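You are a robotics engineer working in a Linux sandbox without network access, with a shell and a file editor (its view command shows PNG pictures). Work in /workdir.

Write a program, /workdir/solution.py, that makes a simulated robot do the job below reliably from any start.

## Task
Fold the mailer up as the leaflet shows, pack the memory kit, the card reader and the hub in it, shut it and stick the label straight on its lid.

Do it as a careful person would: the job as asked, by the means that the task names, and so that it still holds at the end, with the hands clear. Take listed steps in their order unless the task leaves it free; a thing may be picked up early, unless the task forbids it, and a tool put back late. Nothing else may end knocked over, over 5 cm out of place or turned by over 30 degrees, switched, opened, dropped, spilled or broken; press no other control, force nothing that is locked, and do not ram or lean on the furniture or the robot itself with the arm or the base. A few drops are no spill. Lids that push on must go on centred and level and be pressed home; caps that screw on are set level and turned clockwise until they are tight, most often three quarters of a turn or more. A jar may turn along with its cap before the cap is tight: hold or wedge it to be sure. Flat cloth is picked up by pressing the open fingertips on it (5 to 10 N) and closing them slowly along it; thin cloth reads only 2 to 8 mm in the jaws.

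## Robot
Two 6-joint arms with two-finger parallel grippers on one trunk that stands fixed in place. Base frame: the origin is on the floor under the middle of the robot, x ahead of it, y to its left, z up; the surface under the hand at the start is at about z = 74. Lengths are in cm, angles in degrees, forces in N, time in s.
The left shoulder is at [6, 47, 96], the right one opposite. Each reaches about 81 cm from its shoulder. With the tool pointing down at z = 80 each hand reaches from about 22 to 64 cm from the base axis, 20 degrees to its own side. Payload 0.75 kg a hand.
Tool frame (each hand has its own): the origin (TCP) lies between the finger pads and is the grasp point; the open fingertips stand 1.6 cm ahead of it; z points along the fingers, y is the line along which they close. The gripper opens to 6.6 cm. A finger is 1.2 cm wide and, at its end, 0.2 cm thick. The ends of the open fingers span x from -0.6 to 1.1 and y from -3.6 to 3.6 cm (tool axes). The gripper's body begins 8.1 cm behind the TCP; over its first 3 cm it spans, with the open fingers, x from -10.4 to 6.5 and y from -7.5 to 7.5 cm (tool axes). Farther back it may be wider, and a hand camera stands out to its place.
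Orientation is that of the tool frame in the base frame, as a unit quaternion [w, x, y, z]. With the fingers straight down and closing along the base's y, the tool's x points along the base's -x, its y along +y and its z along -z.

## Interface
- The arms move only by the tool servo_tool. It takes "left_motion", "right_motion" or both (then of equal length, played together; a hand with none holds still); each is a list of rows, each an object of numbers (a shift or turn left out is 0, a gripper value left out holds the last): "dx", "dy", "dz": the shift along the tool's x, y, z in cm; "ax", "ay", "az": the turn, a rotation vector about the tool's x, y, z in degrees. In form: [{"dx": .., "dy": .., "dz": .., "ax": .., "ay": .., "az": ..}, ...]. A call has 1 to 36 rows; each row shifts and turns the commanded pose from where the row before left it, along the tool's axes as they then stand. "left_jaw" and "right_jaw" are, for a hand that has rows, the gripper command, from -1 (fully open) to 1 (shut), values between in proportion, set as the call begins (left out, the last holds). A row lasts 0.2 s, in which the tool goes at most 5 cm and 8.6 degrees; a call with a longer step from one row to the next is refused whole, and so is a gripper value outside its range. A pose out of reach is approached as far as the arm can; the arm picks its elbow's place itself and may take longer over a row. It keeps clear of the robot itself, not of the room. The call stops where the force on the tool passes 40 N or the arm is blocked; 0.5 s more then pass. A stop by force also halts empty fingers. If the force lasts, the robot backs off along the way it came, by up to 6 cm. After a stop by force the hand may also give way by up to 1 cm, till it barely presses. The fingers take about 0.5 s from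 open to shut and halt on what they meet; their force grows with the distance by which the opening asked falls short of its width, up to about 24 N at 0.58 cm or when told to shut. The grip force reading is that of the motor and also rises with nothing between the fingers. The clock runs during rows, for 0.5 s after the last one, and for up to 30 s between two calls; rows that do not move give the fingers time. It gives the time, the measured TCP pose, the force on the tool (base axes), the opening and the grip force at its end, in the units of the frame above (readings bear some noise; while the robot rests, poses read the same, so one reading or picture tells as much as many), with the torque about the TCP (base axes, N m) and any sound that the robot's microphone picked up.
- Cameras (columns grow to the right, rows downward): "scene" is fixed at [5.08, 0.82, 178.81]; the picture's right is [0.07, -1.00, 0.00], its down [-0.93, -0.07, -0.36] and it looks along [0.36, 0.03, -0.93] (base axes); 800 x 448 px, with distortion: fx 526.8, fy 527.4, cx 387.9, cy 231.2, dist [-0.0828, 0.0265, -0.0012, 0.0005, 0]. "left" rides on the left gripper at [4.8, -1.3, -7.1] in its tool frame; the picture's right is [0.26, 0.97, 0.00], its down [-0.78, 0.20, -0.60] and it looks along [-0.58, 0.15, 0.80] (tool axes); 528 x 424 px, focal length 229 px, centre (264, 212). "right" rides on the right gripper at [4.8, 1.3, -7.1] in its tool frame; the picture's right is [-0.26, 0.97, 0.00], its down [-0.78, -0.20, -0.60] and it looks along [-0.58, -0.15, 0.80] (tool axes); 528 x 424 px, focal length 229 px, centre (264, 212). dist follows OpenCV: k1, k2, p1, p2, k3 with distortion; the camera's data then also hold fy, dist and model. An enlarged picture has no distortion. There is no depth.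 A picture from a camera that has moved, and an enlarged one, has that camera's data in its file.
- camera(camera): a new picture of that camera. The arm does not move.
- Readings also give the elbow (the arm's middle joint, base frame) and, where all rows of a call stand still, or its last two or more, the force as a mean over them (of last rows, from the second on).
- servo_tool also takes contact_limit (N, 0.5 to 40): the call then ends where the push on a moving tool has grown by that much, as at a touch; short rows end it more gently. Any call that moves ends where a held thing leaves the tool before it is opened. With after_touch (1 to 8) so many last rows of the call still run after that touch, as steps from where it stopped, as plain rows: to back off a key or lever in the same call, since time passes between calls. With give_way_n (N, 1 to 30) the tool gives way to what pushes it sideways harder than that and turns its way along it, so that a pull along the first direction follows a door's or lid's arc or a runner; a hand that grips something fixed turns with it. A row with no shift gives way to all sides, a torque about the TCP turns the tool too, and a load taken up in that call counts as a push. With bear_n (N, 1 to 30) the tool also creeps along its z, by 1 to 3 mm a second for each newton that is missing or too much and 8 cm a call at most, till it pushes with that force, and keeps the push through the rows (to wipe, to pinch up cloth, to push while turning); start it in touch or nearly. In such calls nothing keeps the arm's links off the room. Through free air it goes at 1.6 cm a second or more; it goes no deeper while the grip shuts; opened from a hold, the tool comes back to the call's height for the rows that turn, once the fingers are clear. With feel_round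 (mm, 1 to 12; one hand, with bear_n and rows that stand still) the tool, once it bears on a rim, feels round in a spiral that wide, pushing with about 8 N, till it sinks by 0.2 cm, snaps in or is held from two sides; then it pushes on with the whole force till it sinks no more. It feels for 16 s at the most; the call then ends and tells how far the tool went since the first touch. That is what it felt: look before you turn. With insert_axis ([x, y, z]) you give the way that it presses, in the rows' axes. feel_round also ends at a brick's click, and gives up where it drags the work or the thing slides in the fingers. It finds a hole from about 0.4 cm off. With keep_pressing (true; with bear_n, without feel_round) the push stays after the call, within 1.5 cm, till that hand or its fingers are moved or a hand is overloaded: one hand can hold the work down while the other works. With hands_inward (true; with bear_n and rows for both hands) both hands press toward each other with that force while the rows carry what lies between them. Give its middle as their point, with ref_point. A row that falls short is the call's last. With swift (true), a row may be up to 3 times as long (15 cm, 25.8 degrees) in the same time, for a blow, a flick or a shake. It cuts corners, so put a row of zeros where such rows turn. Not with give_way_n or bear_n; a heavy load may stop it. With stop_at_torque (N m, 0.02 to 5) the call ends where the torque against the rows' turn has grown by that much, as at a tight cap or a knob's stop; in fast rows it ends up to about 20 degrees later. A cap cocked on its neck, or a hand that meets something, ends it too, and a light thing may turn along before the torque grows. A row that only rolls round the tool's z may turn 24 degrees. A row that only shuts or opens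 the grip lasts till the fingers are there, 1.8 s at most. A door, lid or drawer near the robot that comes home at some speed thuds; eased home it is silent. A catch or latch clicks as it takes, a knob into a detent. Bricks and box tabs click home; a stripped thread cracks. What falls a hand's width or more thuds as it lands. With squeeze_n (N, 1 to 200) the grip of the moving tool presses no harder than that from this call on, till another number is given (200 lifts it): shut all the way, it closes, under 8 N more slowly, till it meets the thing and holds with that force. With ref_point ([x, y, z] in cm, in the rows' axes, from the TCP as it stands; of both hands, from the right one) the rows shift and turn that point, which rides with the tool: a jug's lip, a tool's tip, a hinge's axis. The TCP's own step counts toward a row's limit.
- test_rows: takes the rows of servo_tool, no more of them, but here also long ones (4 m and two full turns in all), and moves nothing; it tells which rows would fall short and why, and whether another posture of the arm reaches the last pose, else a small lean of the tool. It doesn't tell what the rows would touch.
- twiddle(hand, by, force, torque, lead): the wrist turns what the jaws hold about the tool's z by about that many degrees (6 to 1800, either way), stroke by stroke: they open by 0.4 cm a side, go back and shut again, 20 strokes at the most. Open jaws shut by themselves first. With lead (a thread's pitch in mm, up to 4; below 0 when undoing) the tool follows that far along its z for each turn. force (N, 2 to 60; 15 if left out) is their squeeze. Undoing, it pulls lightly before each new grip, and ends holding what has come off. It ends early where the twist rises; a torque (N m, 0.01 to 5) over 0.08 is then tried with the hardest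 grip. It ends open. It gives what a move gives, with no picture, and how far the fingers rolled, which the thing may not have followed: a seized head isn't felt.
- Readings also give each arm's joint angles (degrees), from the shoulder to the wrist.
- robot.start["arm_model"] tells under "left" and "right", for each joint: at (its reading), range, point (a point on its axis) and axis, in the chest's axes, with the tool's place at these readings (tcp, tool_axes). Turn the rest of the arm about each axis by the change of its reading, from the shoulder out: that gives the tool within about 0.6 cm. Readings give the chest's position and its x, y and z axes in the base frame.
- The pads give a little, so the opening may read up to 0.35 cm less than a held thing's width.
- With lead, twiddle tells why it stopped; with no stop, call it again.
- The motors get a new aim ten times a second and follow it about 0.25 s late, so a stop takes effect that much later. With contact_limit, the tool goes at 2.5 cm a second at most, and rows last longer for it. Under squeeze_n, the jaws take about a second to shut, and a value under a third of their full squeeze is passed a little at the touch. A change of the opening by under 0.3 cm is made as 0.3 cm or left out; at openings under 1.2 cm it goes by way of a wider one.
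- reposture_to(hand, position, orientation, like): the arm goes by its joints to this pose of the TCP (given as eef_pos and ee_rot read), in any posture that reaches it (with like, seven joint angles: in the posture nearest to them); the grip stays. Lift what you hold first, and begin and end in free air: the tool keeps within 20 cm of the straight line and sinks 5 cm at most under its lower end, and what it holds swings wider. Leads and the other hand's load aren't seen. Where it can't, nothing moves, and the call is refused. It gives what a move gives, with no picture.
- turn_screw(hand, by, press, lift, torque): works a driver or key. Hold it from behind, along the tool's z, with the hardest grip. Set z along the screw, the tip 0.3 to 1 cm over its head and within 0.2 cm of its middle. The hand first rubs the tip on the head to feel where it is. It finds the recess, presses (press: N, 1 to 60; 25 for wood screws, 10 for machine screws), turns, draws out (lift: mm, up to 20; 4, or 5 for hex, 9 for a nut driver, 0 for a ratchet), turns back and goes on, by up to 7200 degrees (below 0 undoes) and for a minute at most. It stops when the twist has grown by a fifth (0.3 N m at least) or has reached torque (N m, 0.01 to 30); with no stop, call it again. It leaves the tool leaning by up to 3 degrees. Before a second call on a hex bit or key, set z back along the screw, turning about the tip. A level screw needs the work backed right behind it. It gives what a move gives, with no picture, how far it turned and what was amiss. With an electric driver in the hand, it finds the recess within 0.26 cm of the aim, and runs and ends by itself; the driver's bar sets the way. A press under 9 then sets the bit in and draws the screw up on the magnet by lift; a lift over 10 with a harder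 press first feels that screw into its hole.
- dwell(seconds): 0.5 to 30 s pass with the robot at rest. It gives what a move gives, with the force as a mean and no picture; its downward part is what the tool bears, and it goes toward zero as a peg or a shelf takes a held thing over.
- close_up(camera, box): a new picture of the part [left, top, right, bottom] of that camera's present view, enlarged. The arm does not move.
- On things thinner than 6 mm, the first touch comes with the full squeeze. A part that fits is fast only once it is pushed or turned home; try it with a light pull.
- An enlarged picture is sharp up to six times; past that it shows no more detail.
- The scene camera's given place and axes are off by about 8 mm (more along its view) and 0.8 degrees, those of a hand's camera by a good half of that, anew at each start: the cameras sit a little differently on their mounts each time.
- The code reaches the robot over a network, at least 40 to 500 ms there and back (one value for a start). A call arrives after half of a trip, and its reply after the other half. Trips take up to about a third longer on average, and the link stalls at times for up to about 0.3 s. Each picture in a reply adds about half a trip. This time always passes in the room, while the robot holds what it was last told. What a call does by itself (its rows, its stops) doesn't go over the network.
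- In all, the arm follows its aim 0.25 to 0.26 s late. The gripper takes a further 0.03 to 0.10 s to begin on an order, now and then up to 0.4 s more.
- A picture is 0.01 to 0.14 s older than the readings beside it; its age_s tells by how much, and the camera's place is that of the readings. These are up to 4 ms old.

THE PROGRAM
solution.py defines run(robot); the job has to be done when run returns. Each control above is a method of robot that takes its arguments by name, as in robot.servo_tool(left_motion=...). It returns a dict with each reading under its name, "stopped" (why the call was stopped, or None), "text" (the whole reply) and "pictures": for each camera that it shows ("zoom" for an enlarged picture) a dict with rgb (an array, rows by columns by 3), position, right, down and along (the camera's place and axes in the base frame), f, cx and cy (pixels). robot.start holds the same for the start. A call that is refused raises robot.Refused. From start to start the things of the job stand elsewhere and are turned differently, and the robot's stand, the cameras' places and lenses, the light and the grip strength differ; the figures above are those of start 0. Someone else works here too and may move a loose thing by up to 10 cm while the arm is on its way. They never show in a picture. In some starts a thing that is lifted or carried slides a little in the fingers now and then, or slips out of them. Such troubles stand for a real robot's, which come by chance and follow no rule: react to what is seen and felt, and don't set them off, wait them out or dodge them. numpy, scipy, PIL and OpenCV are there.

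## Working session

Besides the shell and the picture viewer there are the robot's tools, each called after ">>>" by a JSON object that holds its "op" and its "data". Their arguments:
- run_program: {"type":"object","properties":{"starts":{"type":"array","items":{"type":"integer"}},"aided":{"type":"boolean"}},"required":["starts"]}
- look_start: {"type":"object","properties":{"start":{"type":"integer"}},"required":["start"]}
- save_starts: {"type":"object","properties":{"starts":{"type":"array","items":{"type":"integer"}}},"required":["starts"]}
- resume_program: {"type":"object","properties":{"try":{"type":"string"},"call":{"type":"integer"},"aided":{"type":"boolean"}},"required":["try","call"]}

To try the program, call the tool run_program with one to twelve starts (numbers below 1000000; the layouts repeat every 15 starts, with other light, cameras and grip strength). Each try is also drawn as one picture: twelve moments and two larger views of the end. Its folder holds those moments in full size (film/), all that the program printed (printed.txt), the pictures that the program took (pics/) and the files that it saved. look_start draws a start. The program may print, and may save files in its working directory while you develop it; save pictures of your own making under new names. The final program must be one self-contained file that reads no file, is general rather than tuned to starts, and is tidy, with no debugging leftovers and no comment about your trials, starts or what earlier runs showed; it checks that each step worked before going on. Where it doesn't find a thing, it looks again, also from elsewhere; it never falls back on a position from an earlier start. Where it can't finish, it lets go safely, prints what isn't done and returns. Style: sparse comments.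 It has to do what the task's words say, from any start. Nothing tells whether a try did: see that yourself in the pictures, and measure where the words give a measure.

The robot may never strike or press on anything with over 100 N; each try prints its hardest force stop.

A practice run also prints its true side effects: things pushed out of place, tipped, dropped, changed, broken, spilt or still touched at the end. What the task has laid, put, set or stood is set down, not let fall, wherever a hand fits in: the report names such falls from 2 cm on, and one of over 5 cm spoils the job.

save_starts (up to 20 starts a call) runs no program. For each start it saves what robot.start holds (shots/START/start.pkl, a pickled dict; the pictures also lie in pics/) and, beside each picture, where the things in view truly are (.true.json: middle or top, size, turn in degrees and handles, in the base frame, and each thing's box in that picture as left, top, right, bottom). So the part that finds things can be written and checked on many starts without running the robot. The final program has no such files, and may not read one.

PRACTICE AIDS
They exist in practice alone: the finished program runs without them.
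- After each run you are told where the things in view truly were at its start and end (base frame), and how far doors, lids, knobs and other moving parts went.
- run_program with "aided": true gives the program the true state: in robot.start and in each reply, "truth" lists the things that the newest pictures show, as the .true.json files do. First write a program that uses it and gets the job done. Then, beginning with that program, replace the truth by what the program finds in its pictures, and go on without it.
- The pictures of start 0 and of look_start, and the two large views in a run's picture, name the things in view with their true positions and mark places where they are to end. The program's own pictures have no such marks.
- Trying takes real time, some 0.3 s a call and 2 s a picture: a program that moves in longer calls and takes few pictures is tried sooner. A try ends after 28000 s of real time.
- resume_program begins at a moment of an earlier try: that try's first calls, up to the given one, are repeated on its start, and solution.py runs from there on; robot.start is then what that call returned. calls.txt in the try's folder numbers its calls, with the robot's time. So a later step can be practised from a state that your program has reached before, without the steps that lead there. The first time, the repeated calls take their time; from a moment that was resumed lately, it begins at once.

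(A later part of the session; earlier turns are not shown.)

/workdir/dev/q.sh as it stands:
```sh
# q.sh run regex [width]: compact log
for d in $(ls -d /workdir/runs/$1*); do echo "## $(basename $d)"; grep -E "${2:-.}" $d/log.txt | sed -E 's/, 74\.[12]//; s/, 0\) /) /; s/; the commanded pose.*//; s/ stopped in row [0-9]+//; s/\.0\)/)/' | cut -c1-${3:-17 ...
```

```bash
cd /workdir/dev; cat place.py job.py steps.py
```

```text
PLATFORM=(dict(x=-1,y=0,yaw=0),(20,200),9.3)
PLACES=np.array([(x,y) for x in np.arange(31,42.1) for y in np.arange(-16,20.1)]); TURNS=np.arange(-102,-77,4.)
MOVE_COST=.5
def box_distance(P,box):
    pose,half,top=box; d=np.abs((P[...,:2]-[pose['x'],pose['y']])@Rz(pose['yaw'])[:2,:2])-half
    a,b,c=d[...,0],d[...,1],P[...,2]-top
    return (np.sqrt(np.maximum(a,0)**2+np.maximum(b,0)**2+np.maximum(c,0)**2)+np.minimum(np.maximum(np.maximum(a,b),c),0)).min(-1)
def placed(P,xy,yaw): return P@Rz(yaw).T+np.c_[xy,np.zeros(len(xy))][:,None]
def card_points(st):
    T=panel_frames(st); frames=[T[n] for n in PANELS]
    return np.array([frames[int(i)][0]@[u,v,.15]+frames[int(i)][1] for i,u,v in MAILER.edges[::2,:3]])
def penalty(margin,yaw): return np.maximum(2.5-margin,0)**2/2+(np.maximum(np.abs(yaw+90)-4,0)/12)**4+np.abs(yaw+90)/200
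class Rehearsal(Folder):
    """Goes through a step without the robot, to learn how much room and reach it takes."""
    clicks=property(lambda s:2,lambda s,n:None)
    def __init__(s,st,step,hands):
        s.st=dict(st); s.hands=hands; s.G=np.eye(3); s.held={}; s.tabs=dict(left=0,right=0); s.now={h:viewpoint(h) for h in HANDS}; s.poses={h:[(*s.now[h],OPEN)] for h in HANDS}
        s.arm={h:SimpleNamespace(tip=np.array([.32,0,1.6]),force=np.zeros(3),width=OPEN) for h in HANDS}; s.card=card_points(st)
        for _ in range(3):
            step.rehearsed(s,*hands)
            if step.move!=step.rehearsed or step.done(s): break
        P=np.vstack([hand_parts(h,w)@R.T+p for h in HANDS for p,R,w in s.poses[h][::2]]); P=P[(P[:,2]<12.5)&(np.hypot(P[:,0]/1.4,P[:,1])>8)]
        s.swept=P[np.unique(np.round(P/.8),axis=0,return_index=True)[1]]
    def at(s,h,real=False): return s.now[h][0]+s.now[h][1]@s.arm[h].tip,s.now[h][1]
    def play(s,paths,forces,jaw=None,free=False,**kw):
        for h,v in paths.items():
            a=s.arm[h]; a.width=(jaw or {}).get(h,a.width); s.poses[h]+=[(p-R@a.tip,R,a.width) for p,R in v]; s.now[h]=s.poses[h][-1][:2]
    def feel(s,h,p,R): s.land(**{h:(np.r_[p[:2],0],R)})
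    def pinch(s,h): return True
    def bear_down(s,h,arc,angle,goal):
        s.path([goal],**{h:arc}); return goal
    def observe(s,*kinds,**expected):
        s.take_views(kinds); s.st.update(expected)
    def hand_view(s,h): return None
    def pack(s,h,o):
        s.item_path(h,o); s.land(**{h:((0,0,.7),outward(h))})
    def margin(s,job,xy,yaw):
        """The least clearance or spare reach, in cm, with the mailer at each of the places xy."""
        out=[job.card_margin(s.card,xy,yaw)+.8]
        if len(s.swept):
            P=placed(s.swept,xy,yaw); out+=[box_distance(P,PLATFORM)+.7]+[box_distance(P,b) for b in job.obstacles()]
        for h,poses in s.poses.items():
            tcp=placed(np.array([q[0] for q in poses[::2]]),xy,yaw)+[0,0,TABLE]; along=np.array([q[1][:,2] for q in poses[::2]])@Rz(yaw).T
            out.append(job.arm[h].model.spare(tcp,along).min(-1)+.5)
        return np.min(out,0)
BASE=dict(x=0,y=0,yaw=0)
LABEL_HEIGHT=7.5
BY={'left':HANDS,'right':HANDS[::-1]}
def shown(fit,share=.5): return fit['hits']>30 and fit['share']>share
def nearest_turn(yaw,to): return to+(yaw-to+90)%180-90
class Job(Folder):
    def __init__(s,robot):
        super().__init__(robot); s.tray=s.label=None; s.packed=[]; s.labelled=False; s.tried=[]; s.finished=set()
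    def clear_view(s):
        s.tip(left=0,right=0); s.frame(dict(x=34,y=4,yaw=-90))
        s.mv(free=True,jaw=dict(left=OPEN,right=OPEN),**{h:((SIDE[h]*30,-3,27),outward(h,15,0,45)) for h in HANDS}); s.frame()
    def find_blank(s):
        for _ in range(3):
            s.clear_view(); scene=s.scene_view(sd=(.8,.8)); st=MAILER.search([scene],dict(x=37,y=3,yaw=-90),22,60)
            st,fit=MAILER.fit([scene],st,dict(x=5,y=5,yaw=10),(10,6,4,3))
            if shown(fit,.3): return st
        raise Stuck('the mailer is not to be seen')
    def calibrate(s):
        """Both hands look at the flat blank from all round; that gives its place and the errors of their joints and cameras."""
        st=s.find_blank(); centre=np.array([st['x'],st['y'],TABLE])+Rz(st['yaw'])@[0,7,0]; before=s.scene_view(centre,48,(.8,.8))
        s.frame(dict(x=35,y=st['y']*.6,yaw=-90)); views={h:[] for h in HANDS}; fingers={}
        for u,v,z,lean,tv,roll in((16,-2,20,5,0,0),(15,-4,14,10,-15,60),(14,-2,11,30,-15,95),(13,4,10.5,30,0,10),(15,9,13,25,10,-45),(17,9,16,5,-5,-70),(17,2,10.5,-5,0,-15),(16,-2,14,20,-10,35)):
            s.mv(free=True,**{h:((SIDE[h]*u,v,z),outward(h,lean,tv,roll)) for h in HANDS})
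            for h in HANDS: views[h].append(s.hand_view(h))
        after=s.scene_view(centre,48,(.8,.8))
        for v in(before,after): _,fit=MAILER.fit([v],st,{},(12,8,5,3))
        if not shown(fit,.2) or np.abs(before.project(centre)-after.project(centre)).max()>4: return False
        for h,a in s.arm.items():
            grey=np.percentile([v.im[...,1] for v in views[h]],75,axis=0).astype(np.float32)
            a.fix[6:12],fingers[h]=fit_mount(views[h][0],grey,a.eye,a.width)
        x=np.r_[st['x'],st['y'],st['yaw'],s.arm['left'].fix,s.arm['right'].fix]; x0=np.r_[x[:3],np.zeros(30)]
        sd=np.r_[3,3,3,np.tile(np.r_[.7,.7,.7,3,3,3,MOUNT_SD,.3,.3,.3],2)]
        def residual(x):
            out=[(x-x0)/sd]+[2*fingers[h](x[9+15*k:15+15*k]) for k,h in enumerate(HANDS)]; G=Rz(x[2])
            for k,v,p,px,n,noise in edges:
                c,R,_=s.arm[HANDS[k]].camera(v.q,x[3+15*k:18+15*k]); out.append(((v.pixel((p@G.T+[x[0],x[1],TABLE]-c)@R)-px)*n).sum(1)/noise/2)
            return np.concatenate(out)
        for wide in(True,False,False):
            edges=[]
            for k,h in enumerate(HANDS):
                for v in views[h]:
                    v.pos0,v.R0,v.pivot=s.arm[h].camera(v.q); v.fix[:]=0; v.sd=np.repeat((4,2) if wide else (1,.5),3)
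                    _,fit=MAILER.fit([v],st,{},(40,30,24,16,10,6,4,3) if wide else (16,10,6,4,3))
                    if shown(fit,.35) and fit['rms']<1.3: edges.append((k,v,*fit['found'][0][1:]))
            x=least_squares(residual,x,loss='soft_l1',x_scale=sd,max_nfev=15).x; st=dict(zip(('x','y','yaw'),x))
            for k,h in enumerate(HANDS): s.arm[h].fix=x[3+15*k:18+15*k].copy()
        if min(sum(e[0]==k for e in edges) for k in(0,1))<5: return False
        for a in s.arm.values(): a.chain=a.corrected(a.fix)
        MAILER.fit([before],st,{},(30,20,12,8,5,3)); s.scene_fix=before.fix; s.st.update(st); s.frame()
        return True
    def overlook(s,h,spots):
        s.tip(**{h:0}); s.frame(BASE); views=[]
        for x,y in spots:
            s.mv(free=True,jaw={h:OPEN},**{h:((x,y,26),ori(180,12))}); views.append(s.hand_view(h,(.5,.2)))
        s.frame(); return views
    def locate(s,slab,views,z,xs,ys):
        pose,score=slab.locate(views,z,xs,ys)
        pose,fit=slab.fit(views,pose,dict(x=1,y=1,yaw=5),(10,6,4,3))
        return pose if score>.3 else None
    def find_item(s,name):
        for spots in([(32,38),(46,44)],[(32,56),(32,22),(44,26)],[(34,6),(50,56)]):
            pose=s.locate(ITEMS[name],s.overlook('left',spots),TABLE+.3,(20,70),(-10,68))
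            if pose: return pose
        raise Stuck(f'the {name} is not to be seen')
    def find_label(s):
        for spot in((30,-32),(38,-40),(36,-22)):
            views=s.overlook('right',[spot]); views.append(s.scene_view(sd=(.3,.2)))
            pose=s.locate(LABEL,views,TABLE+LABEL_HEIGHT,(24,58),(-52,-14))
            if pose: return {**pose,'yaw':nearest_turn(pose['yaw'],-90)}
        raise Stuck('the label is not to be seen')
    def survey(s):
        views=s.overlook('left',[(32,38),(46,44)]); s.items={n:s.locate(slab,views,TABLE+.4,(22,68),(10,68)) for n,slab in ITEMS.items()}
        s.items={n:pose or s.find_item(n) for n,pose in s.items.items()}; s.label=s.find_label()
        x,y=np.median([(p['x'],p['y']) for p in s.items.values()],axis=0)
        s.tray=TRAY.fit(views,dict(x=x,y=y,z=TABLE,yaw=s.items['card reader']['yaw']),dict(x=1,y=1,yaw=3),(16,10,6,4))[0]
        s.park()
    def obstacles(s):
        x,y=Rz(s.label['yaw'])[:2,1]*4.2
        return [(s.tray,TRAY.half,2),({**s.label,'x':s.label['x']+x,'y':s.label['y']+y},(6,5.9),LABEL_HEIGHT)]
    def card_margin(s,card,xy,yaw): return np.min([box_distance(placed(card,xy,yaw),b) for b in s.obstacles()],0)
    def observe(s,*kinds,**expected):
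        views=s.take_views(kinds); views.append(s.scene_view(s.c+s.G@[0,5,3],44))
        s.st=s.estimate(views,expected); s.frame()
    def estimate(s,views,expected): return match_folds(views,s.st,expected)
    def drag(s,route):
        """Slides the flat blank under two fingertips."""
        half=Rz((route[-1]['yaw']-s.st['yaw'])/2); spot={h:half@[SIDE[h]*11.5,0,.3] for h in HANDS}; s.tip(left=0,right=0)
        def touch(st,z=0): return {h:(Rz(st['yaw'])@spot[h]+[st['x'],st['y'],z],Rz(-90)@outward(h,30,4)) for h in HANDS}
        s.frame(BASE); s.mv(free=True,jaw=dict(left=0,right=0),**touch(s.st,8)); s.land(**touch(s.st)); s.press(left=(0,0,-7),right=(0,0,-7))
        for goal in route:
            d={h:touch(goal)[h][0]-s.at(h)[0] for h in HANDS}
            s.mv(step=.8,force={h:3*d[h]/max(np.linalg.norm(d[h]),1)+[0,0,-7] for h in HANDS},**touch(goal))
        s.press(left=(0,0,0),right=(0,0,0)); s.mv(step=1.5,**touch(route[-1],3))
    def carry(s,route):
        """Slides the mailer by its front wall."""
        h,o=BY['left' if s.st['y']+route[-1]['y']>0 else 'right']; R=outward(h,15); p=on_panel(s.st,'front',SIDE[h]*3.5,-10.3); s.tip(**{h:0})
        s.mv(free=True,jaw={h:4.5},**{h:(p+[0,-1,9],R)}); s.land(**{h:(p,R)})
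        if s.pinch(h):
            p=on_panel(dict(front=87),'front',SIDE[h]*3.5,-10.3)
            for goal in route: s.frame(goal); s.mv(step=1,**{h:(p,R),o:viewpoint(o)})
        s.grip(**{h:3.5}); s.mv(free=True,**{h:(p+[0,0,8],R)})
    def route(s,goal):
        """The straight way to the goal, or one with a corner where that keeps the mailer off the tray and the feeder."""
        card=card_points(s.st); a,b=(np.array([p['x'],p['y']]) for p in(s.st,goal)); vias=np.vstack([(a+b)/2,PLACES]); yaws=[s.st['yaw'],(s.st['yaw']+goal['yaw'])/2,goal['yaw']]
        clear=np.min([s.card_margin(card,p+(vias-p)*t,yaw+(yaws[1]-yaw)*t) for p,yaw in((a,yaws[0]),(b,yaws[2])) for t in(.33,.67,1)],0)
        x,y=vias[np.argmax(np.minimum(clear,.5)-.05*(np.linalg.norm(vias-a,axis=1)+np.linalg.norm(vias-b,axis=1)))]
        return [dict(x=x,y=y,yaw=yaws[1]),goal]
    def plan(s):
        """For each step and place of the mailer, what it costs to do that step there and the later ones after it."""
        st=dict.fromkeys(HINGES,0.); later=np.zeros((len(TURNS),len(PLACES))); s.ways={}; s.costs={}
        for step in STEPS: s.ways[step.name]=[Rehearsal(st,step,hands) for hands in step.hands]; st=s.ways[step.name][0].st
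        for step in reversed(STEPS):
            cost=later+[penalty(np.max([w.margin(s,PLACES,yaw) for w in s.ways[step.name]],0),yaw) for yaw in TURNS]
            s.costs[step.name]=cost,later; later=np.minimum(cost,cost.min()+MOVE_COST)
    def position(s,step):
        """Moves the mailer if the step needs that, and tells which hand is to work and which to hold."""
        cost,later=s.costs[step.name]
        for attempt in range(4):
            xy=np.array([[s.st['x'],s.st['y']]]); yaw=s.st['yaw']; far=np.linalg.norm(PLACES-xy,axis=1); turn=np.abs(TURNS-yaw)
            margin,hands=max((w.margin(s,xy,yaw)[0],w.hands) for w in s.ways[step.name])
            if attempt==3 or penalty(margin,yaw)+later[turn.argmin(),far.argmin()]<cost.min()+MOVE_COST*(1+attempt**2): return hands
            i,j=np.unravel_index(np.argmin(cost+.005*far),cost.shape); goal=dict(x=PLACES[j,0],y=PLACES[j,1],yaw=TURNS[i])
            s.park(); (s.carry if s.st['front']>50 else s.drag)(s.route(goal)); s.st.update(goal); s.frame()
            s.observe('side',**dict(front=86) if s.st['front']>50 else {})
    def sight_item(s,name,h):
        """Brings the open hand over the item, looking at it on the way down; returns the hand's orientation."""
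        slab=ITEMS[name]; R=ori(0)
        for _ in range(4):
            pose={**s.items[name],'yaw':nearest_turn(s.items[name]['yaw'],150)}
            for back,height in((6,14),(2,5.5)):
                s.frame(pose); s.mv(free=True,jaw={h:OPEN},**{h:((back,0,height),R)}); view=s.hand_view(h,(.1,.05))
                pose,fit=slab.fit([view],pose,dict(x=1.5,y=1.5,yaw=6,z=.15),(20,12,8,5,3))
                if not shown(fit,.45): break
            else:
                s.items[name]=pose; s.frame(pose); return R
            s.items[name]=s.find_item(name)
        raise Stuck(f'the {name} does not stay in sight')
    def pick(s,name,h):
        s.tip(**{h:0}); R=s.sight_item(name,h); p=np.array([0,0,s.items[name]['z']-TABLE+.4]); width=2*ITEMS[name].half[1]
        s.mv(step=1,free=True,**{h:(p+[0,0,2],R)}); s.mv(step=.4,**{h:(p,R)})
        if s.lag(h)[2]<.6: s.mv(rows=8,jaw={h:0},kw=dict(squeeze_n=10),**{h:(p,R)})
        s.carrying=-.7<s.arm[h].width-width<.3
        if not s.carrying: s.grip(**{h:OPEN})
        s.mv(step=1,**{h:(p+[0,0,4],R)}); return s.holds(name,h)
    def holds(s,name,h):
        s.carrying=s.carrying and s.arm[h].width>2*ITEMS[name].half[1]-1; return s.carrying
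    def in_hand(s,name,h):
        """Where the middle of the held item's foot lies from the fingertips; small differences from the grasp are noise."""
        p,R=s.at(h,True); c=s.c+s.G@p; x=s.G@R[:,0]; pose=dict(x=c[0],y=c[1],z=c[2]-.4,yaw=np.degrees(np.arctan2(x[1],x[0])))
        pose,fit=ITEMS[name].fit([s.hand_view(h,(.1,.05))],pose,dict(x=1,y=1,z=.2,yaw=2,pitch=4),(20,12,8,5,3))
        slid=s.G.T@([pose[k] for k in'xyz']-c)+[0,0,.4]
        return slid*shown(fit,.3)*ramp(np.abs(slid),.4,1.2)-[0,0,.4]
    def set_down(s,h,p,R):
        s.mv(step=.4,**{h:(p+[0,0,.4],R)})
        for z in(0,-.3,-.6,-.9):
            s.mv(step=.15,force={h:(0,0,-2)},**{h:(p+[0,0,z],R)})
            if s.lag(h)[2]>.15: break
        p=s.at(h,True)[0]; s.mv(force={h:(0,0,0)},**{h:(p,R)}); s.carrying=False
        s.mv(rows=5,jaw={h:min(s.arm[h].width+1.2,OPEN)},kw=dict(squeeze_n=200),**{h:(p,R)}); s.mv(step=1,**{h:((*p[:2],9),R)})
    def pack(s,h,o,name):
        spot=np.array([0,.2,.3+1.6*len(s.packed)]); R=outward(h); s.park()
        if s.pick(name,h):
            s.frame(); s.mv(step=2,**{h:((SIDE[h]*22,-4,6),R)})
            if s.holds(name,h): s.item_path(h,o)
            if s.holds(name,h):
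                p=spot-s.in_hand(name,h); s.mv(step=1.5,**{h:[((*p[:2],9),R),(p+[0,0,1],R)]})
                if s.holds(name,h): s.set_down(h,p,R)
        s.carrying=False; s.frame(); p=s.at(h)[0]
        s.mv(free=True,kw=dict(squeeze_n=200),**{h:[((*p[:2],11),None),((min(p[0],-2),-3,13),R)]})
        if s.look_in_box(name,h,spot[2]): s.packed.append(name)
        s.observe('side')
    def look_in_box(s,name,h,z):
        s.mv(free=True,jaw={h:OPEN},**{h:((-2,-1,13),outward(h,-5))}); x,y=s.c[:2]
        pose=s.locate(ITEMS[name],[s.hand_view(h)],TABLE+z,(x-4,x+4),(y-5,y+5))
        if pose: s.items[name]=pose
        return pose
    def pick_label(s,h):
        s.label=s.find_label(); s.frame(s.label); s.tip(**{h:0}); R=LABEL_TOOL; p=LABEL_GRIP+[0,0,LABEL_HEIGHT]; back=R[:,2]*[1,1,0]
        s.mv(free=True,jaw={h:2.6},**{h:[((0,-3,20),across(h,20)),(p-back*3+[0,0,8],R),(p-back*4.5+[0,-1,0],R)]})
        s.mv(step=.5,**{h:(p,R)}); s.grip(**{h:1.3}); s.grip(**{h:0}); s.carrying=True
        s.mv(step=.4,**{h:[(p+[0,v,z],R) for v,z in((0,1),(.5,3),(1,5),(1,8))]}); s.frame()
    def sight_label(s,views,height,pitch):
        """The label's place over the lid and its turn from straight, if it shows there."""
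        c=s.c+s.G@(LABEL_SPOT+[0,0,height]); guess=dict(x=c[0],y=c[1],z=c[2],yaw=s.st['yaw'],pitch=pitch)
        pose,fit=LABEL.fit(views,guess,dict(x=1,y=1,z=.5,yaw=6,pitch=8,roll=5),(30,20,12,8,5,3))
        if shown(fit,.4): return s.G.T@([pose[k] for k in'xyz']-s.c),pose['yaw']-s.st['yaw']
    def stick_label(s,h,o):
        s.pick_label(h); p=LABEL_SPOT+LABEL_GRIP; R=LABEL_TOOL
        s.mv(free=True,step=2,**{h:(p+[0,0,5.5],R),o:((-2,0,17),outward(o,15))})
        seen=s.sight_label([s.hand_view(o)],4.8,-25)
        if seen:
            centre,turn=seen; centre[2]=p[2]; s.lay_label(h,o,LABEL_SPOT+Rz(-turn)@(p-centre),Rz(-turn)@R)
        s.carrying=False; s.park(); s.observe('side'); s.labelled=bool(s.sight_label(s.take_views(['front','side']),0,0))
    def work(s):
        if not any(s.calibrate() for _ in range(3)): raise Stuck('the hands do not see the mailer well enough')
        s.survey(); s.plan(); s.observe('side')
        s.carry_on()
    def undone(s):
        """The steps still to do, with those that have come undone."""
        s.finished={k.name for k in STEPS if (k.kept if k.name in s.finished else k.done)(s) and k.name in s.tried}
        return [k for k in STEPS if k.name not in s.finished]
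    def carry_on(s):
        while todo:=s.undone():
            step=todo[0]; s.tried.append(step.name)
            if s.tried.count(step.name)>step.tries: raise Stuck(f'{step.name} did not work')
            step.move(s,*s.position(step))
        s.park()
class Step:
    """A move, the hands that may make it, and tests of whether it has worked and whether that still holds later on."""
    def __init__(s,name,move,hands,done,kept=None,tries=5,rehearsed=None):
        s.name=name; s.move=move; s.hands=hands; s.done=done; s.kept=kept or done; s.tries=tries; s.rehearsed=rehearsed or move
def beyond(**limits): return lambda job:any(job.st[k]>v for k,v in limits.items())
def ear_step(h,wall):
    ear='ear'+letter(wall)+letter(h)
    return Step(f'folding the {h} {wall} ear in',partial(Folder.fold_ear,wall=wall),[BY[h]],beyond(**{ear:70}),beyond(**{ear:50,'outer'+letter(h):22}),6)
def side_step(h):
    up=beyond(**{'outer'+letter(h):78})
    return Step(f'locking the {h} side wall',Folder.side_wall,[BY[h]],lambda job:up(job) and job.tabs[h]>1,up,9)
def wing_step(h):
    wing='wing'+letter(h)
    return Step(f'folding the {h} wing',Folder.fold_wing,[BY[h]],beyond(**{wing:78}),beyond(**{wing:60,'lid':30}))
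def pack_step(name):
    return Step(f'packing the {name}',partial(Job.pack,name=name),[BY['left']],lambda job:name in job.packed,tries=6,rehearsed=Rehearsal.pack)
STEPS=[Step('raising the front wall',Folder.front_wall,[BY['left']],beyond(front=76),beyond(front=35),8),
       Step('raising the back wall',Folder.back_wall,list(BY.values()),beyond(back=70),beyond(back=35),8),
       *[ear_step(h,wall) for h in('right','left') for wall in('front','back')],
       side_step('left'),side_step('right'),wing_step('right'),wing_step('left'),
       Step('folding the flap',Folder.fold_flap,[BY['left']],beyond(flap=50),beyond(flap=30,lid=30)),
       *map(pack_step,ITEMS),
       Step('shutting the lid',Folder.shut,[BY['left']],beyond(lid=84),beyond(lid=78)),
       Step('sticking the label on',Job.stick_label,[BY['right']],lambda job:job.labelled,tries=3,rehearsed=Folder.lay_label)]
```

```bash
cd /workdir/dev; cat ex.py; cat data.py tvis.py v1.py v4.py v5.py dry.py l.sh
```

```text
import glob,sys,traceback
ORACLE=False; RESUME=None; UNTIL=None; WATCH=()
_lf=open('log.txt','w'); _df=open('data.pkl','wb')
def log(*a): print(*a,file=_lf); _lf.flush()
def dump(*a): pickle.dump(a,_df); _df.flush()
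SHORT={'front wall':'front','back wall':'back','lid':'lid','tuck flap':'flap'}
for _s,_n in(('left','L'),('right','R')):
    SHORT.update({_s+' outer wall':'outer'+_n,_s+' wall top':'top'+_n,_s+' inner wall':'inner'+_n,_s+' front ear':'earF'+_n,_s+' back ear':'earB'+_n,_s+' lid wing':'wing'+_n})
def caller(skip=('play','mv','path','press','grip','land','f','hand_view','scene_view','fit','take_views','unhold')):
    f=sys._getframe(1)
    while f.f_code.co_name in skip or f.f_code.co_name[0]=='<': f=f.f_back
    return f.f_code.co_name
class Proxy:
    def __init__(s,robot): s.robot=robot; s.start=robot.start; s.n=0; s.truth=[]; s.Refused=robot.Refused; s.ang=dict.fromkeys(HINGES,0.); s.seen=set(); s.things={}
    def __getattr__(s,name):
        def f(**k):
            r=getattr(s.robot,name)(**k); s.n+=1
            if r.get('pictures'):
                s.truth=r.get('truth') or []; new={SHORT[t['name'][7:]]:t['now'] for t in s.truth if 'now' in t and t['name'][7:] in SHORT}; s.ang.update(new); s.seen|=set(new)
                s.things.update({t['name']:t for t in s.truth if 'now' not in t}); s.seen|={t['name'] for t in s.truth}
            if name=='servo_tool' or 'heard' in r['text']:
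                extra=[re.sub(r'\(the readings are from.*','',l) for l in r['text'].split('\n') if not re.match(r'(time|left_|right_|chest|left joints|right joints|truth|stops so far)',l)]
                if extra: log('  !!',s.n,caller(),' '.join(extra)[:170])
            return r
        return f
def fmt(d): return ' '.join('%s=%.*f'%(k,1 if k in('x','y','z','yaw') else 0,v) for k,v in d.items())
def brief(t): return t and (*t['centre'],t['yaw'],t['tilt'])
_fit=Shape.fit
def _slab_fit(s,views,st,*a):
    out=_fit(s,views,st,*a); name={id(v):k for k,v in{**ITEMS,'label':LABEL,'order tray':TRAY}.items()}[id(s)]
    log('   fit',caller(('_slab_fit',)),name,fmt(out[0]),'%d %.2f'%(out[1]['hits'],out[1]['share']),'true',brief(JOB.robot.things.get(name)))
    dump('slab',name,caller(('_slab_fit',)),[v.n for v in views],st,JOB.robot.things.get(name)); return out
Slab.fit=_slab_fit
class Dev(Job):
    last={}
    def keep(s,v):
        v.n=s.robot.n; dump('view',v.n,caller(('keep','hand_view','scene_view')),{**v.pic,'rgb':cv2.imencode('.png',v.pic['rgb'])[1]},v.pos0,v.R0,v.pivot,v.fix.copy(),v.sd,getattr(v,'q',None)); return v
    def hand_view(s,h,*a,**k): v=Job.hand_view(s,h,*a,**k); v.hand=h; v.pic['cam']=h; return s.keep(v)
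    def scene_view(s,*a,**k): return s.keep(Job.scene_view(s,*a,**k))
    def observe(s,*kinds,**expected): s.robot.seen=set(); s.why=caller(('observe',)); Job.observe(s,*kinds,**expected)
    def estimate(s,views,expected):
        P=s.robot; st=Job.estimate(s,views,expected); m=P.things.get('mailer')
        if not m: log(' ',s.why,fmt({k:v for k,v in st.items() if k in expected or k not in HINGES})); dump('obs',s.why,[v.n for v in views],dict(s.st),expected,None,None); return st
        for n in expected:
            c=s.c+s.G@on_panel(st,n,*np.mean(PANELS[n][3],0))
            if n not in P.seen and n[:3]!='top': Job.scene_view(s,c,9)
            for h in HANDS:
                if n not in P.seen and n[:3]!='top' and h not in s.held:
                    v=[v for v in views if getattr(v,'hand',0)==h][-1]; x,y=v.project(c)
                    if 0<x<528 and 0<y<424: x=int(np.clip(x,45,483)); y=int(np.clip(y,36,388)); P.close_up(camera=h,box=[x-45,y-36,x+45,y+36])
        if 'mailer' not in P.seen: Job.scene_view(s,s.c,14)
        m=P.things['mailer']; true={**P.ang,'x':m['centre'][0],'y':m['centre'][1],'yaw':m['yaw']}
        dump('obs',s.why,[v.n for v in views],dict(s.st),expected,true,set(P.seen))
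        log(' ',s.why,'t%d'%s.r['time'],brief(m),'d(%.1f %.1f %.1f)'%tuple(st[k]-true[k] for k in('x','y','yaw')),
            *[('%s=%.0f%s'%(k,true[k],'(%.0f)'%st[k] if abs(st[k]-true[k])>3 else '') if k in P.seen else '%s=(%.0f)'%(k,st[k])) for k in HINGES if k in expected or abs(true[k]-s.last.get(k,0))>3 or k in P.seen and abs(st[k]-true[k])>8 or abs(st[k]-s.st[k])>10])
        s.last=true
        if ORACLE:
            st.update({k:true[k] for k in HINGES if k in P.seen})
            if max(abs(st['x']-true['x']),abs(st['y']-true['y']),abs(st['yaw']-true['yaw'])/4)>.6: st.update({k:true[k] for k in('x','y','yaw')})
        return st
    def calibrate(s):
        ok=Job.calibrate(s); log('calibrate',ok,fmt({k:s.st[k] for k in('x','y','yaw')}),brief(s.robot.things.get('mailer')),s.scene_fix); dump('cal',{h:a.fix for h,a in s.arm.items()}); return ok
    def bear_down(s,*a): r=Job.bear_down(s,*a); log('   bear %.0f'%r); return r
    def seat(s,h,*a,**k): log('   seat',h,'other width %.2f'%s.arm[BY[h][1]].width,'lag',s.lag(BY[h][1])); return Job.seat(s,h,*a,**k)
    def grip(s,**j):
        r=Job.grip(s,**j)
        for h,w in j.items():
            if w==0: log('   grip',caller(('grip','pinch')),'%.2f'%s.arm[h].width,s.lag(h).round(1))
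        return r
    def feel(s,h,p,R):
        z=s.arm[h].fix[14]; Job.feel(s,h,p,R); log('   feel %s %.2f'%(h,z-s.arm[h].fix[14]))
    def route(s,goal): r=Job.route(s,goal); log('   move',fmt(r[0]),'>',fmt(goal)); return r
    def position(s,step):
        i=STEPS.index(step)
        if UNTIL is not None and i>=UNTIL: raise Stuck('until')
        s.count=getattr(s,'count',0)+1
        s.save('%d'%s.count); log('== %d [%d] %s call %d t%d'%(s.count,i,step.name,s.robot.n,s.r['time']))
        return Job.position(s,step)
    def save(s,tag):
        d={k:v for k,v in s.__dict__.items() if k not in('robot','arm','r','ways','costs')}; d['tried']=s.tried[:-1]
        arms={h:{k:(v.__dict__ if isinstance(v,Chain) else v) for k,v in a.__dict__.items()} for h,a in s.arm.items()}
        dump('state',tag,d,arms,{k:getattr(s.robot,k) for k in('n','ang','things')},{k:v for k,v in s.r.items() if k!='pictures'},0)
    def peek(s,tag,h=None,size=30):
        s.robot.seen=set(); Job.hand_view(s,h) if h else Job.scene_view(s,s.c+s.G@[0,2,4],size); P=s.robot
        log('    .',tag,brief(P.things.get('mailer')),*['%s=%.0f'%(k,P.ang[k]) for k in HINGES if abs(P.ang[k]-s.last.get(k,0))>2],'|',*[h[0]+str(s.at(h,True)[0].round(1))+str(s.lag(h).round(1)) for h in HANDS]); s.last=dict(P.ang)
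    def path(s,A,jaw=None,**fn):
        who=caller(('path',))
        if who not in WATCH: return Job.path(s,A,jaw,**fn)
        for part in np.array_split(A,max(1,len(A)//6)):
            stop=Job.path(s,part,jaw,**fn); s.peek('%s %.0f'%(who,part[-1]))
            if stop: return stop
def records(path):
    f=open(path,'rb')
    while True:
        try: yield pickle.load(f)
        except EOFError: return
def begin(robot):
    global JOB
    robot=Proxy(robot)
    if not RESUME: JOB=Dev(robot); return JOB
    _,_,d,arms,p,r,i=[x for x in records(glob.glob('/workdir/runs/%s*/data.pkl'%RESUME[0])[0]) if x[:2]==('state',str(RESUME[1]))][0]
    JOB=j=Dev.__new__(Dev); j.__dict__=d; robot.__dict__.update(p); j.robot=robot; j.r=r; j.arm={}; j.count=d.get('count',1)-1
    for h,a in arms.items():
        j.arm[h]=A=Arm.__new__(Arm); A.__dict__=a
        for k in('model','chain'): c=Chain.__new__(Chain); c.__dict__=a[k]; a[k]=c
    return j
def run(robot):
    j=begin(robot)
    try:
        if RESUME: j.plan(); j.carry_on()
        else: j.work()
        log('DONE t%d'%j.r['time'])
    except Stuck as e: log('STUCK',e)
    except Exception: log('ERROR',traceback.format_exc())
exec(open('/workdir/dev/load.py').read())
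import os,json
ST=pickle.load(open('/workdir/shots/3/start.pkl','rb')); CH={h:Chain(ST['arm_model'][h],np.array(ST['chest position'])) for h in HANDS}
def records(path):
    f=open(path,'rb')
    while True:
        try: yield pickle.load(f)
        except EOFError: return
class Run:
    def __init__(s,name):
        s.dir=glob.glob('/workdir/runs/%s*'%name)[0]; s.name=s.dir.split('/')[-1]; R=list(records(s.dir+'/data.pkl')); s.raw={r[1]:r for r in R if r[0]=='view'}
        s.obs=[SimpleNamespace(why=r[1],views=r[2],st=r[3],exp=r[4],true=r[5],seen=r[6]) for r in R if r[0]=='obs']; s.slabs=[r for r in R if r[0]=='slab']; s.all=R
        S=pickle.load(open('/workdir/shots/%d/start.pkl'%(int(s.name.split('start')[1])%15),'rb'))['pictures']
        s.gain={}
        for c in('scene','left','right'):
            d=json.load(open(s.dir+'/pics/000_%s.json'%c)) if os.path.exists(s.dir+'/pics/000_%s.json'%c) else None
            s.gain[c]=white_balance({**d,'rgb':cv2.imread(s.dir+'/pics/000_%s.png'%c)[...,::-1]} if d else S[c])
    def view(s,n):
        _,_,why,pic,pos0,R0,pivot,fix,sd,q=s.raw[n]; cam='scene' if q is None else s.cam(n); v=View({**pic,'rgb':cv2.imdecode(pic['rgb'],1)},s.gain[cam]); v.cam=cam; v.pos0,v.R0,v.pivot,v.fix,v.sd,v.q,v.n=pos0,R0,pivot,fix.copy(),sd,q,n; return v
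    def cam(s,n):
        r=s.raw[n]
        if 'cam' in r[3]: return r[3]['cam']
        return min(HANDS,key=lambda h:np.linalg.norm(CH[h].fk(r[9])[0]-r[4]))
    def views(s,o): return [s.view(n) for n in o.views]
def draw(v,st,sc=1,shape=None,im=None):
    im=cv2.resize(v.pic['rgb'],None,fx=sc,fy=sc) if im is None else im; i,p,px,n,_=(shape or MAILER).outline(v,st)
    for q in px: cv2.circle(im,tuple(np.int32(((q+.5)*sc-.5)*8)),6,(255,0,255),-1,cv2.LINE_AA,3)
    return im
def wire(v,st,im=None):
    im=v.pic['rgb'].copy() if im is None else im
    for A,R,t in zip(MAILER.parts,*MAILER.frames(st)): cv2.polylines(im,[np.int32(v.project(np.c_[A,np.full(len(A),.15)]@R.T+t)*8)],True,(255,0,255),1,cv2.LINE_AA,3)
    return im
def show(ims,cols,sc=1,h=424):
    ims=[cv2.resize(i,None,fx=h/i.shape[0],fy=h/i.shape[0],interpolation=cv2.INTER_AREA) for i in ims]; w=min(i.shape[1] for i in ims)
    ims=[i[:,(i.shape[1]-w)//2:][:,:w] for i in ims]; ims+=[ims[0]*0]*(-len(ims)%cols)
    cv2.imwrite('/tmp/a.png',cv2.resize(np.vstack([np.hstack(ims[i:i+cols]) for i in range(0,len(ims),cols)]),None,fx=sc,fy=sc,interpolation=cv2.INTER_AREA)[...,::-1])
exec(open('/workdir/dev/data.py').read())
TOL=dict(front=2.5,back=3,lid=4,flap=8,outer=4,top=99,inner=6,ear=10,wing=8)
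for name in sys.argv[1:]:
    r=Run(name); st=None; t=time.time(); print('##',r.name)
    for i,o in enumerate(r.obs):
        if not o.true: continue
        before=dict(o.st) if st is None else {**st,**{k:o.st[k] for k in('x','y','yaw')}}
        st=match_folds(r.views(o),before,o.exp); T=o.true
        if i==0: d0={k:st[k]-T[k] for k in('x','y','yaw')}
        bad=['%s %.0f/%.0f'%(k,st[k],T[k]) for k in HINGES if k in o.seen and abs(st[k]-T[k])>TOL[k.rstrip('FBLR')] and not(k[:3]=='inn' and T['outer'+k[-1]]>80)]
        bad+=['%s %.1f'%(k,st[k]-T[k]-d0[k]) for k,tol in(('x',.25),('y',.25),('yaw',1.2)) if abs(st[k]-T[k]-d0[k])>tol]
        bad+=['(%s %.0f)'%(k,st[k]) for k in HINGES if k not in o.seen and abs(st[k]-{**before,**o.exp}[k])>15]
        if bad: print(i,o.why,*bad)
    print('%.1fs each'%((time.time()-t)/len(r.obs)))
exec(open('/workdir/dev/data.py').read())
ims=[]; N=int(sys.argv[1])
for spec in sys.argv[2:]:
    name,i=spec.split(':'); r=Run(name); o=r.obs[int(i)]; V=r.views(o)
    before={**o.st}; st=match_folds(V,before,o.exp)
    print(spec,o.why,len(V),{k:(round(st[k]),round(o.true[k])) for k in st if o.true and k in o.true and abs(st[k]-o.true[k])>4})
    ims+=[wire(v,st) for v in V[-N:]]+[V[0].pic['rgb']*0]*(N-len(V[-N:]))
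show(ims,3 if N==3 else 4,.9)
exec(open('/workdir/dev/data.py').read())
ims=[]; cols=int(sys.argv[1])
for spec in sys.argv[2:]:
    name,i,*k=spec.split(':'); r=Run(name)
    o=r.obs[int(i)] if i.lstrip('-').isdigit() else [o for o in r.obs if o.why==i.split('#')[0]][int(i.split('#')[1])]
    V=r.views(o); ims+=[V[int(j)].pic['rgb'] for j in (k[0].split(',') if k else range(len(V)))]
show(ims,cols,.8)
exec(open('/workdir/dev/data.py').read())
rows=[]
for name in ('068_start15','068_start16','068_start17','068_start18','068_start19','068_start21','068_start23','067_start7'):
    r=Run(name)
    for i,o in enumerate(r.obs[:-1]):
        if i%2 or not o.true: continue
        st=dict(r.obs[i+1].st); T=o.true
        if abs(st['x']-T['x'])>.8 or abs(st['y']-T['y'])>.8: continue
        st.update({k:T[k] for k in HINGES if k in o.seen})
        for v in r.views(o):
            k=Sketch(v); frames=MAILER.frames(st); near=np.zeros(k.card.size,np.float32); part=np.zeros(k.card.size,int)
            for j,(R,t) in enumerate(zip(*frames)):
                at,z=k.layer(j,R,t); f=z>near[at]; near[at[f]]=z[f]; part[at[f]]=j+1
            card=k.card.ravel()>.9; sh=k.shade.ravel()
            if card.sum()<100: continue
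            top=np.percentile(sh[card],90); lev=np.log(v.level)
            for j,n in enumerate(PANELS):
                m=(part==j+1)&card
                if m.sum()>40 and (n in o.seen or n=='floor'):
                    R,t=frames[0][j],frames[1][j]; nz=R[2,2]*np.sign((k.eye[0]-t)@R[:,2]); rows.append((nz,np.median(sh[m])-top,np.median(sh[m])-lev,v.cam=='scene',n[:3]=='ear',int(name.split('start')[1])))
A=np.array(rows,float)
for lo,hi in((-1,-.4),(-.4,-.15),(-.15,.15),(.15,.4),(.4,.7),(.7,.9),(.9,1.01)):
    for e in(0,1):
        m=(A[:,0]>lo)&(A[:,0]<=hi)&(A[:,4]==e)
        if m.sum(): print(lo,hi,'ear' if e else '   ',m.sum(),np.percentile(A[m,1],[5,50,85,97]),np.percentile(A[m,2],[5,50,85,97]))
# dry run of the whole job: perfect tracking through the real IK; reports reach and clearances
exec(open('/workdir/dev/load.py').read())
from scipy.spatial import cKDTree
ST=pickle.load(open('/workdir/shots/3/start.pkl','rb'))
pose=lambda t:dict(x=t['centre'][0],y=t['centre'][1],z=t['centre'][2]-t.get('size',[0,0,0])[2]/2,yaw=t['yaw'])
class Dry(Job):
    clicks=property(lambda s:2,lambda s,n:None)
    def play(s,paths,forces,jaw=None,free=False,**kw):
        f=sys._getframe()
        while f.f_code.co_filename=='mot' or f.f_code.co_name in('play','feel'): f=f.f_back
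        o=s.out.setdefault('%s:%d'%(f.f_code.co_name,f.f_lineno),{}); s.rows+=len(next(iter(paths.values())))+3.5
        def note(k,v): o[k]=min(o.get(k,99),v)
        for h,w in (jaw or {}).items(): s.arm[h].width=w
        for i in range(len(next(iter(paths.values())))):
            for h,v in paths.items():
                a=s.arm[h]; p,R=v[i]; q0=a.aim; t=(s.c+s.G@(p-R@a.tip),s.G@R); a.step(t,forces[h][i]); a.q=a.aim.copy()
                e=np.linalg.norm(a.pose()[0]-t[0])
                if e>.1: note('short'+h[0],-e)
                m=np.minimum(a.aim-a.chain.range[:,0],a.chain.range[:,1]-a.aim); note(f'lim{h[0]}{m.argmin()}',m.min()-3)
                if np.abs(a.aim-q0).max()>25: note('jump'+h[0],-np.abs(a.aim-q0).max())
            if i%2: continue
            W={}
            for h,a in s.arm.items():
                p,R=a.pose(); W[h]=hand_parts(h,a.width)[::2]@R.T+p-[0,0,TABLE]
                if h in paths:
                    note('plat'+h[0],box_distance(W[h],PLATFORM))
                    if s.tray and 'label' not in f.f_code.co_name: note('feed'+h[0],box_distance(W[h],s.obstacles()[1])+.5)
            note('hands',cKDTree(W['left']).query(W['right'])[0].min())
    def hand_view(s,*a,**k): pass
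    scene_view=hand_view
    def feel(s,h,p,R): s.land(**{h:(np.r_[p[:2],0],R)})
    def pinch(s,h): s.grip(**{h:0}); return True
    def bear_down(s,h,arc,angle,goal): s.path([goal],**{h:arc}); return goal
    def estimate(s,views,expected): return {**s.st,**expected}
    def locate(s,slab,*a): return pose(s.L['label']) if slab is LABEL else pose(s.L[[n for n in ITEMS if ITEMS[n] is slab][0]])
    def holds(s,name,h): return True
    def calibrate(s): s.clear_view(); return True
    def route(s,goal): s.moves+=' (%d,%d,%d)'%tuple(goal.values()); return super().route(goal)
Slab.fit=lambda s,views,st,*a:(pose(j.L['order tray']) if s is TRAY else st,dict(hits=99,share=1))
for k in map(int,sys.argv[1:]):
    j=Dry(SimpleNamespace(start=ST)); j.L=LAY[k]; j.out={}; j.rows=0; j.moves=''; m=pose(LAY[k]['mailer']); m.pop('z'); j.st.update(m); j.work()
    print(k,'%ds'%(j.rows*.2),j.moves,'\n   ','; '.join(k+' '+' '.join('%s %.1f'%(n,v) for n,v in o.items() if v<1.2) for k,o in j.out.items() if min(o.values())<1.2))
# l.sh N [regex] [width]: logs of the last N runs
for d in $(ls -d /workdir/runs/* | sort | tail -${1:-1}); do echo "## $(basename $d)"; grep -E "${2:-.}" $d/log.txt | cut -c1-${3:-220}; done
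```

```bash
cd /workdir/dev; sh q.sh 068_start18 . 200 | tail -n +14 | head -70; sh q.sh 068_start21 . 200 | tail -n +14 | head -80
```

```text
== 2 [0] raising the front wall call 72 t98
   feel left 0.02
   bear 143
  front_wall t135 (39.4, 6.8, -92) d(0.1 0.2 0.7) front=84 earFR=-1(-6) earFL=-1
== 3 [1] raising the back wall call 94 t135
   move x=36.3 y=8.5 yaw=-92.6 > x=33.0 y=10.0 yaw=-94.0
   grip carry 0.23 [-0.1  0.1 -0.1]
  position t157 (32.7, 9.7, -94) d(0.0 0.2 0.6) front=(84)
   feel left -0.01
  back_wall t185 (32.6, 10.0, -93) d(0.1 0.1 -0.1) back=-0 lid=(19)
== 4 [1] raising the back wall call 135 t185
   grip raise_lid 0.20 [-0.2 -0.1 -0.1]
   bear 162
  back_wall t245 (32.9, 10.0, -93) d(0.1 0.1 0.5) back=(90) lid=(-39) earBR=(-41) earBL=-40
== 5 [2] folding the right front ear in call 178 t245
   move x=35.0 y=6.1 yaw=-91.3 > x=37.0 y=2.0 yaw=-90.0
   grip carry 0.23 [-0.2  0.2  0. ]
  position t266 (36.6, 1.5, -90) d(0.1 0.2 0.3) front=(84)
  fold_ear t298 (38.3, 2.9, -81) d(0.1 0.2 0.3) front=84 back=86 lid=-37 earFR=10
== 6 [2] folding the right front ear in call 209 t298
   move x=37.7 y=2.5 yaw=-85.3 > x=37.0 y=2.0 yaw=-90.0
   grip carry 0.23 [-0.1  0.1 -0.1]
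  position t322 (36.7, 1.5, -90) d(0.2 0.2 0.4) front=(84)
  fold_ear t353 (36.7, 1.5, -90) d(0.1 0.1 0.4) front=69 innerR=(24) earFR=92(88)
== 7 [3] folding the right back ear in call 243 t353
  fold_ear t377 (36.7, 1.5, -90) d(0.1 0.3 0.4) back=81 earBR=92(87)
== 8 [4] folding the left front ear in call 254 t377
  fold_ear t414 (36.8, 1.5, -90) d(0.1 0.2 0.6) front=67 earFL=95(90)
== 9 [5] folding the left back ear in call 271 t414
  fold_ear t439 (36.7, 1.4, -90) d(0.2 0.2 0.7) back=69 earBL=89
== 10 [6] locking the left side wall call 282 t439
   feel left -0.04
  side_wall t476 (36.7, 1.4, -90) d(0.1 0.2 0.7) innerL=18
== 11 [6] locking the left side wall call 304 t476
  side_wall t496 (36.7, 1.4, -90) d(0.2 0.2 0.7) outerL=(35) topL=1(-3) innerL=20
== 12 [6] locking the left side wall call 318 t496
  !! 343 roll_side (left hand): the held thing left the tool
  !! 345 roll_side (left hand): the held thing left the tool
  !! 346 roll_side (left hand): the held thing left the tool
   grip roll_side 0.86 [0.3 0.1 0.5]
   seat left other width 1.56 lag [ 0.37  0.22 -0.13]
  roll_side t583 (37.1, 1.7, -91) d(0.1 0.2 0.3) front=84 back=(91) innerR=0(21) earFR=73 earBR=72(87) outerL=52 topL=38 innerL=72 earFL=95 earBL=89
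== 13 [6] locking the left side wall call 375 t583
   grip roll_side 0.86 [ 0.3 -0.2 -0.1]
   seat left other width 1.56 lag [ 0.26 -0.24 -0.68]
  roll_side t655 (37.6, 3.0, -94) d(0.1 0.3 0.3) front=83 back=(90) innerR=0(4) earFR=66(69) outerL=52 topL=38 innerL=72 earFL=95 earBL=89
== 14 [6] locking the left side wall call 422 t655
  !! 437 roll_side (left hand): the held thing left the tool
   grip roll_side 2.61 [1.8 1.5 3.7]
  roll_side t718 (38.6, 1.9, -98) d(0.1 0.2 -0.2) front=80 back=(90) outerL=52 topL=6(36) innerL=73(45) earFL=95 earBL=89
== 15 [6] locking the left side wall call 459 t718
   move x=38.9 y=2.1 yaw=-94.1 > x=39.0 y=2.0 yaw=-90.0
   grip carry 0.23 [-0.1  0.3 -0. ]
  position t736 (38.6, 1.4, -91) d(0.1 0.2 0.7) front=(84) innerR=(27) topL=6(36) innerL=73(44)
  !! 496 roll_side (left hand): the held thing left the tool
  !! 498 roll_side (left hand): the held thing left the tool
   grip roll_side 0.90 [ 0.1 -0.2  0.3]
   seat left other width 1.60 lag [ 0.18 -0.28 -0.36]
  roll_side t813 (39.2, 0.1, -95) d(0.1 0.2 0.1) front=82 back=(90) innerR=0(30) outerL=50 topL=28(34) innerL=75(70) earFL=90 earBL=89
== 16 [6] locking the left side wall call 527 t813
  !! 547 roll_side (left hand): the held thing left the tool
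  !! 548 roll_side (left hand): the held thing left the tool
   grip roll_side 0.86 [-0.  -0.1  0.1]
   seat left other width 1.64 lag [ 0.17 -0.23 -0.34]
  roll_side t889 (39.6, -0.9, -98) d(0.1 0.3 0.2) front=81 back=(91) innerR=0(32) outerL=50 topL=29(34) innerL=75(71) earFL=88 earBL=89
== 17 [6] locking the left side wall call 577 t889
   move x=39.9 y=-0.8 yaw=-93.9 > x=40.0 y=-1.0 yaw=-90.0
   grip carry 0.23 [ 0.   0.2 -0. ]
  position t907 (39.7, -1.0, -90) d(0.1 0.2 0.3) front=(84)
   grip roll_side 0.86 [ 0.2 -0.3 -0.1]
== 2 [0] raising the front wall call 72 t121
   feel left 0.02
  front_wall t144 (39.8, 6.8, -93) d(-0.1 0.7 0.6) front=5
== 3 [0] raising the front wall call 86 t144
   feel left -0.04
   bear 141
  front_wall t187 (40.1, 6.8, -94) d(-0.0 0.6 0.6) front=83 earFR=-1(100) earFL=-1
== 4 [1] raising the back wall call 108 t187
   move x=38.5 y=9.2 yaw=-89.7 > x=37.0 y=11.0 yaw=-86.0
   grip carry 0.26 [-0.1  0.1  0. ]
  position t213 (36.9, 10.2, -87) d(-0.1 0.6 1.1) front=(83) earFR=-1(100)
   feel left 0.08
  back_wall t249 (36.8, 10.2, -86) d(-0.1 0.7 0.7) back=-0 lid=(19) earFR=-1(101)
== 5 [1] raising the back wall call 149 t249
   grip raise_lid 0.18 [-0.3  0.1 -0.2]
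   bear 164
  back_wall t316 (37.6, 10.0, -84) d(-0.1 0.6 0.9) back=(89) lid=(-38) earFR=-1(100) earBR=(-39) earBL=-39
== 6 [2] folding the right front ear in call 191 t316
  fold_ear t354 (37.7, 10.0, -84) d(-0.1 0.6 0.9) front=74 back=88 lid=-38 earFR=-1
== 7 [2] folding the right front ear in call 205 t354
  fold_ear t379 (37.7, 10.0, -84) d(-0.1 0.7 1.2) front=67 earFR=96(83)
== 8 [3] folding the right back ear in call 215 t379
  fold_ear t406 (37.7, 10.1, -84) d(-0.1 0.6 1.2) back=80 earFR=96(84) earBR=95(88)
== 9 [4] folding the left front ear in call 226 t406
   move x=37.3 y=6.9 yaw=-86.4 > x=37.0 y=3.0 yaw=-90.0
   grip carry 0.26 [-0.   0.7  0.2]
  position t435 (36.9, 2.3, -90) d(0.1 0.6 0.5) front=(83) earFR=96(84)
  fold_ear t472 (36.9, 2.3, -90) d(-0.3 0.6 -1.0) front=69(74) earFR=96(84) earFL=93(89)
== 10 [5] folding the left back ear in call 260 t472
  fold_ear t500 (36.9, 2.2, -90) d(0.0 0.7 0.6) back=68 earFR=96(84) earBL=90(85)
== 11 [6] locking the left side wall call 271 t500
   feel left -0.08
  side_wall t546 (36.8, 2.2, -90) d(0.1 0.6 0.6) earFR=96(84) innerL=13
== 12 [6] locking the left side wall call 295 t546
  side_wall t569 (36.8, 2.2, -90) d(0.0 0.6 0.6) earFR=96(84) outerL=(34) topL=1(-4) innerL=16(19)
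== 13 [6] locking the left side wall call 309 t569
  !! 334 roll_side (left hand): the held thing left the tool
   grip roll_side 0.89 [0.4 0.  0.6]
   seat left other width 1.55 lag [ 0.35  0.33 -0.04]
  !! 350 seat heard: click, click
  roll_side t669 (37.1, 2.6, -91) d(0.0 0.6 1.2) front=88 back=(88) earFR=76(80) earBR=75(86) outerL=90 topL=94(89) innerL=86(92) earFL=90 earBL=90
== 14 [7] locking the right side wall call 365 t669
   move x=34.1 y=8.6 yaw=-87.9 > x=31.0 y=14.0 yaw=-86.0
   grip carry 0.22 [-0.1  0.1 -0. ]
  position t694 (30.9, 13.4, -87) d(-0.1 0.5 0.9) front=(90) earBR=75(85)
   feel right -0.12
  side_wall t746 (31.0, 13.5, -87) d(-0.1 0.6 1.1) back=88 innerR=(17) earFR=96(79) earBR=95(85)
== 15 [7] locking the right side wall call 410 t746
  side_wall t771 (31.0, 13.5, -87) d(-0.1 0.6 1.1) outerR=(34) topR=1(-3) innerR=19(23) earFR=96(79)
== 16 [7] locking the right side wall call 424 t771
   seat left other width 6.59 lag [-0.25 -0.2  -0.07]
   grip roll_side 0.89 [-0.4 -0.2  0.2]
  !! 447 roll_side heard: click, click
   seat right other width 5.00 lag [ 0.33 -0.13 -0.11]
  roll_side t857 (30.6, 13.9, -87) d(-0.1 0.5 0.7) front=(89) back=(90) outerR=90 topR=89(76) innerR=90 earFR=90 earBR=(90)
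== 17 [8] folding the right wing call 476 t857
   move x=30.7 y=11.7 yaw=-88.2 > x=31.0 y=9.0 yaw=-90.0
   grip carry 0.22 [-0.2  0.  -0.2]
  position t885 (30.8, 8.2, -91) d(-0.0 0.5 1.0) front=(90) topR=89(76)
  fold_wing t936 (30.8, 8.2, -91) d(-0.0 0.5 1.2) lid=(-43) topR=89(76) wingR=33
== 18 [8] folding the right wing call 518 t936
  fold_wing t989 (31.0, 8.0, -91) d(-0.1 0.6 1.2) lid=(-43) topR=89(79) earBR=90 wingR=33
== 19 [8] folding the right wing call 543 t989
  fold_wing t1043 (31.0, 7.9, -91) d(-0.0 0.6 1.1) lid=(-43) topR=89(79) wingR=33
== 20 [8] folding the right wing call 568 t1043
  fold_wing t1096 (31.2, 7.8, -91) d(-0.1 0.6 1.1) lid=(-43) topR=89(79) wingR=33
== 21 [8] folding the right wing call 593 t1096
  fold_wing t1149 (31.2, 7.6, -91) d(0.0 0.6 1.2) lid=(-43) topR=89(79) wingR=33
STUCK folding the right wing did not work
```

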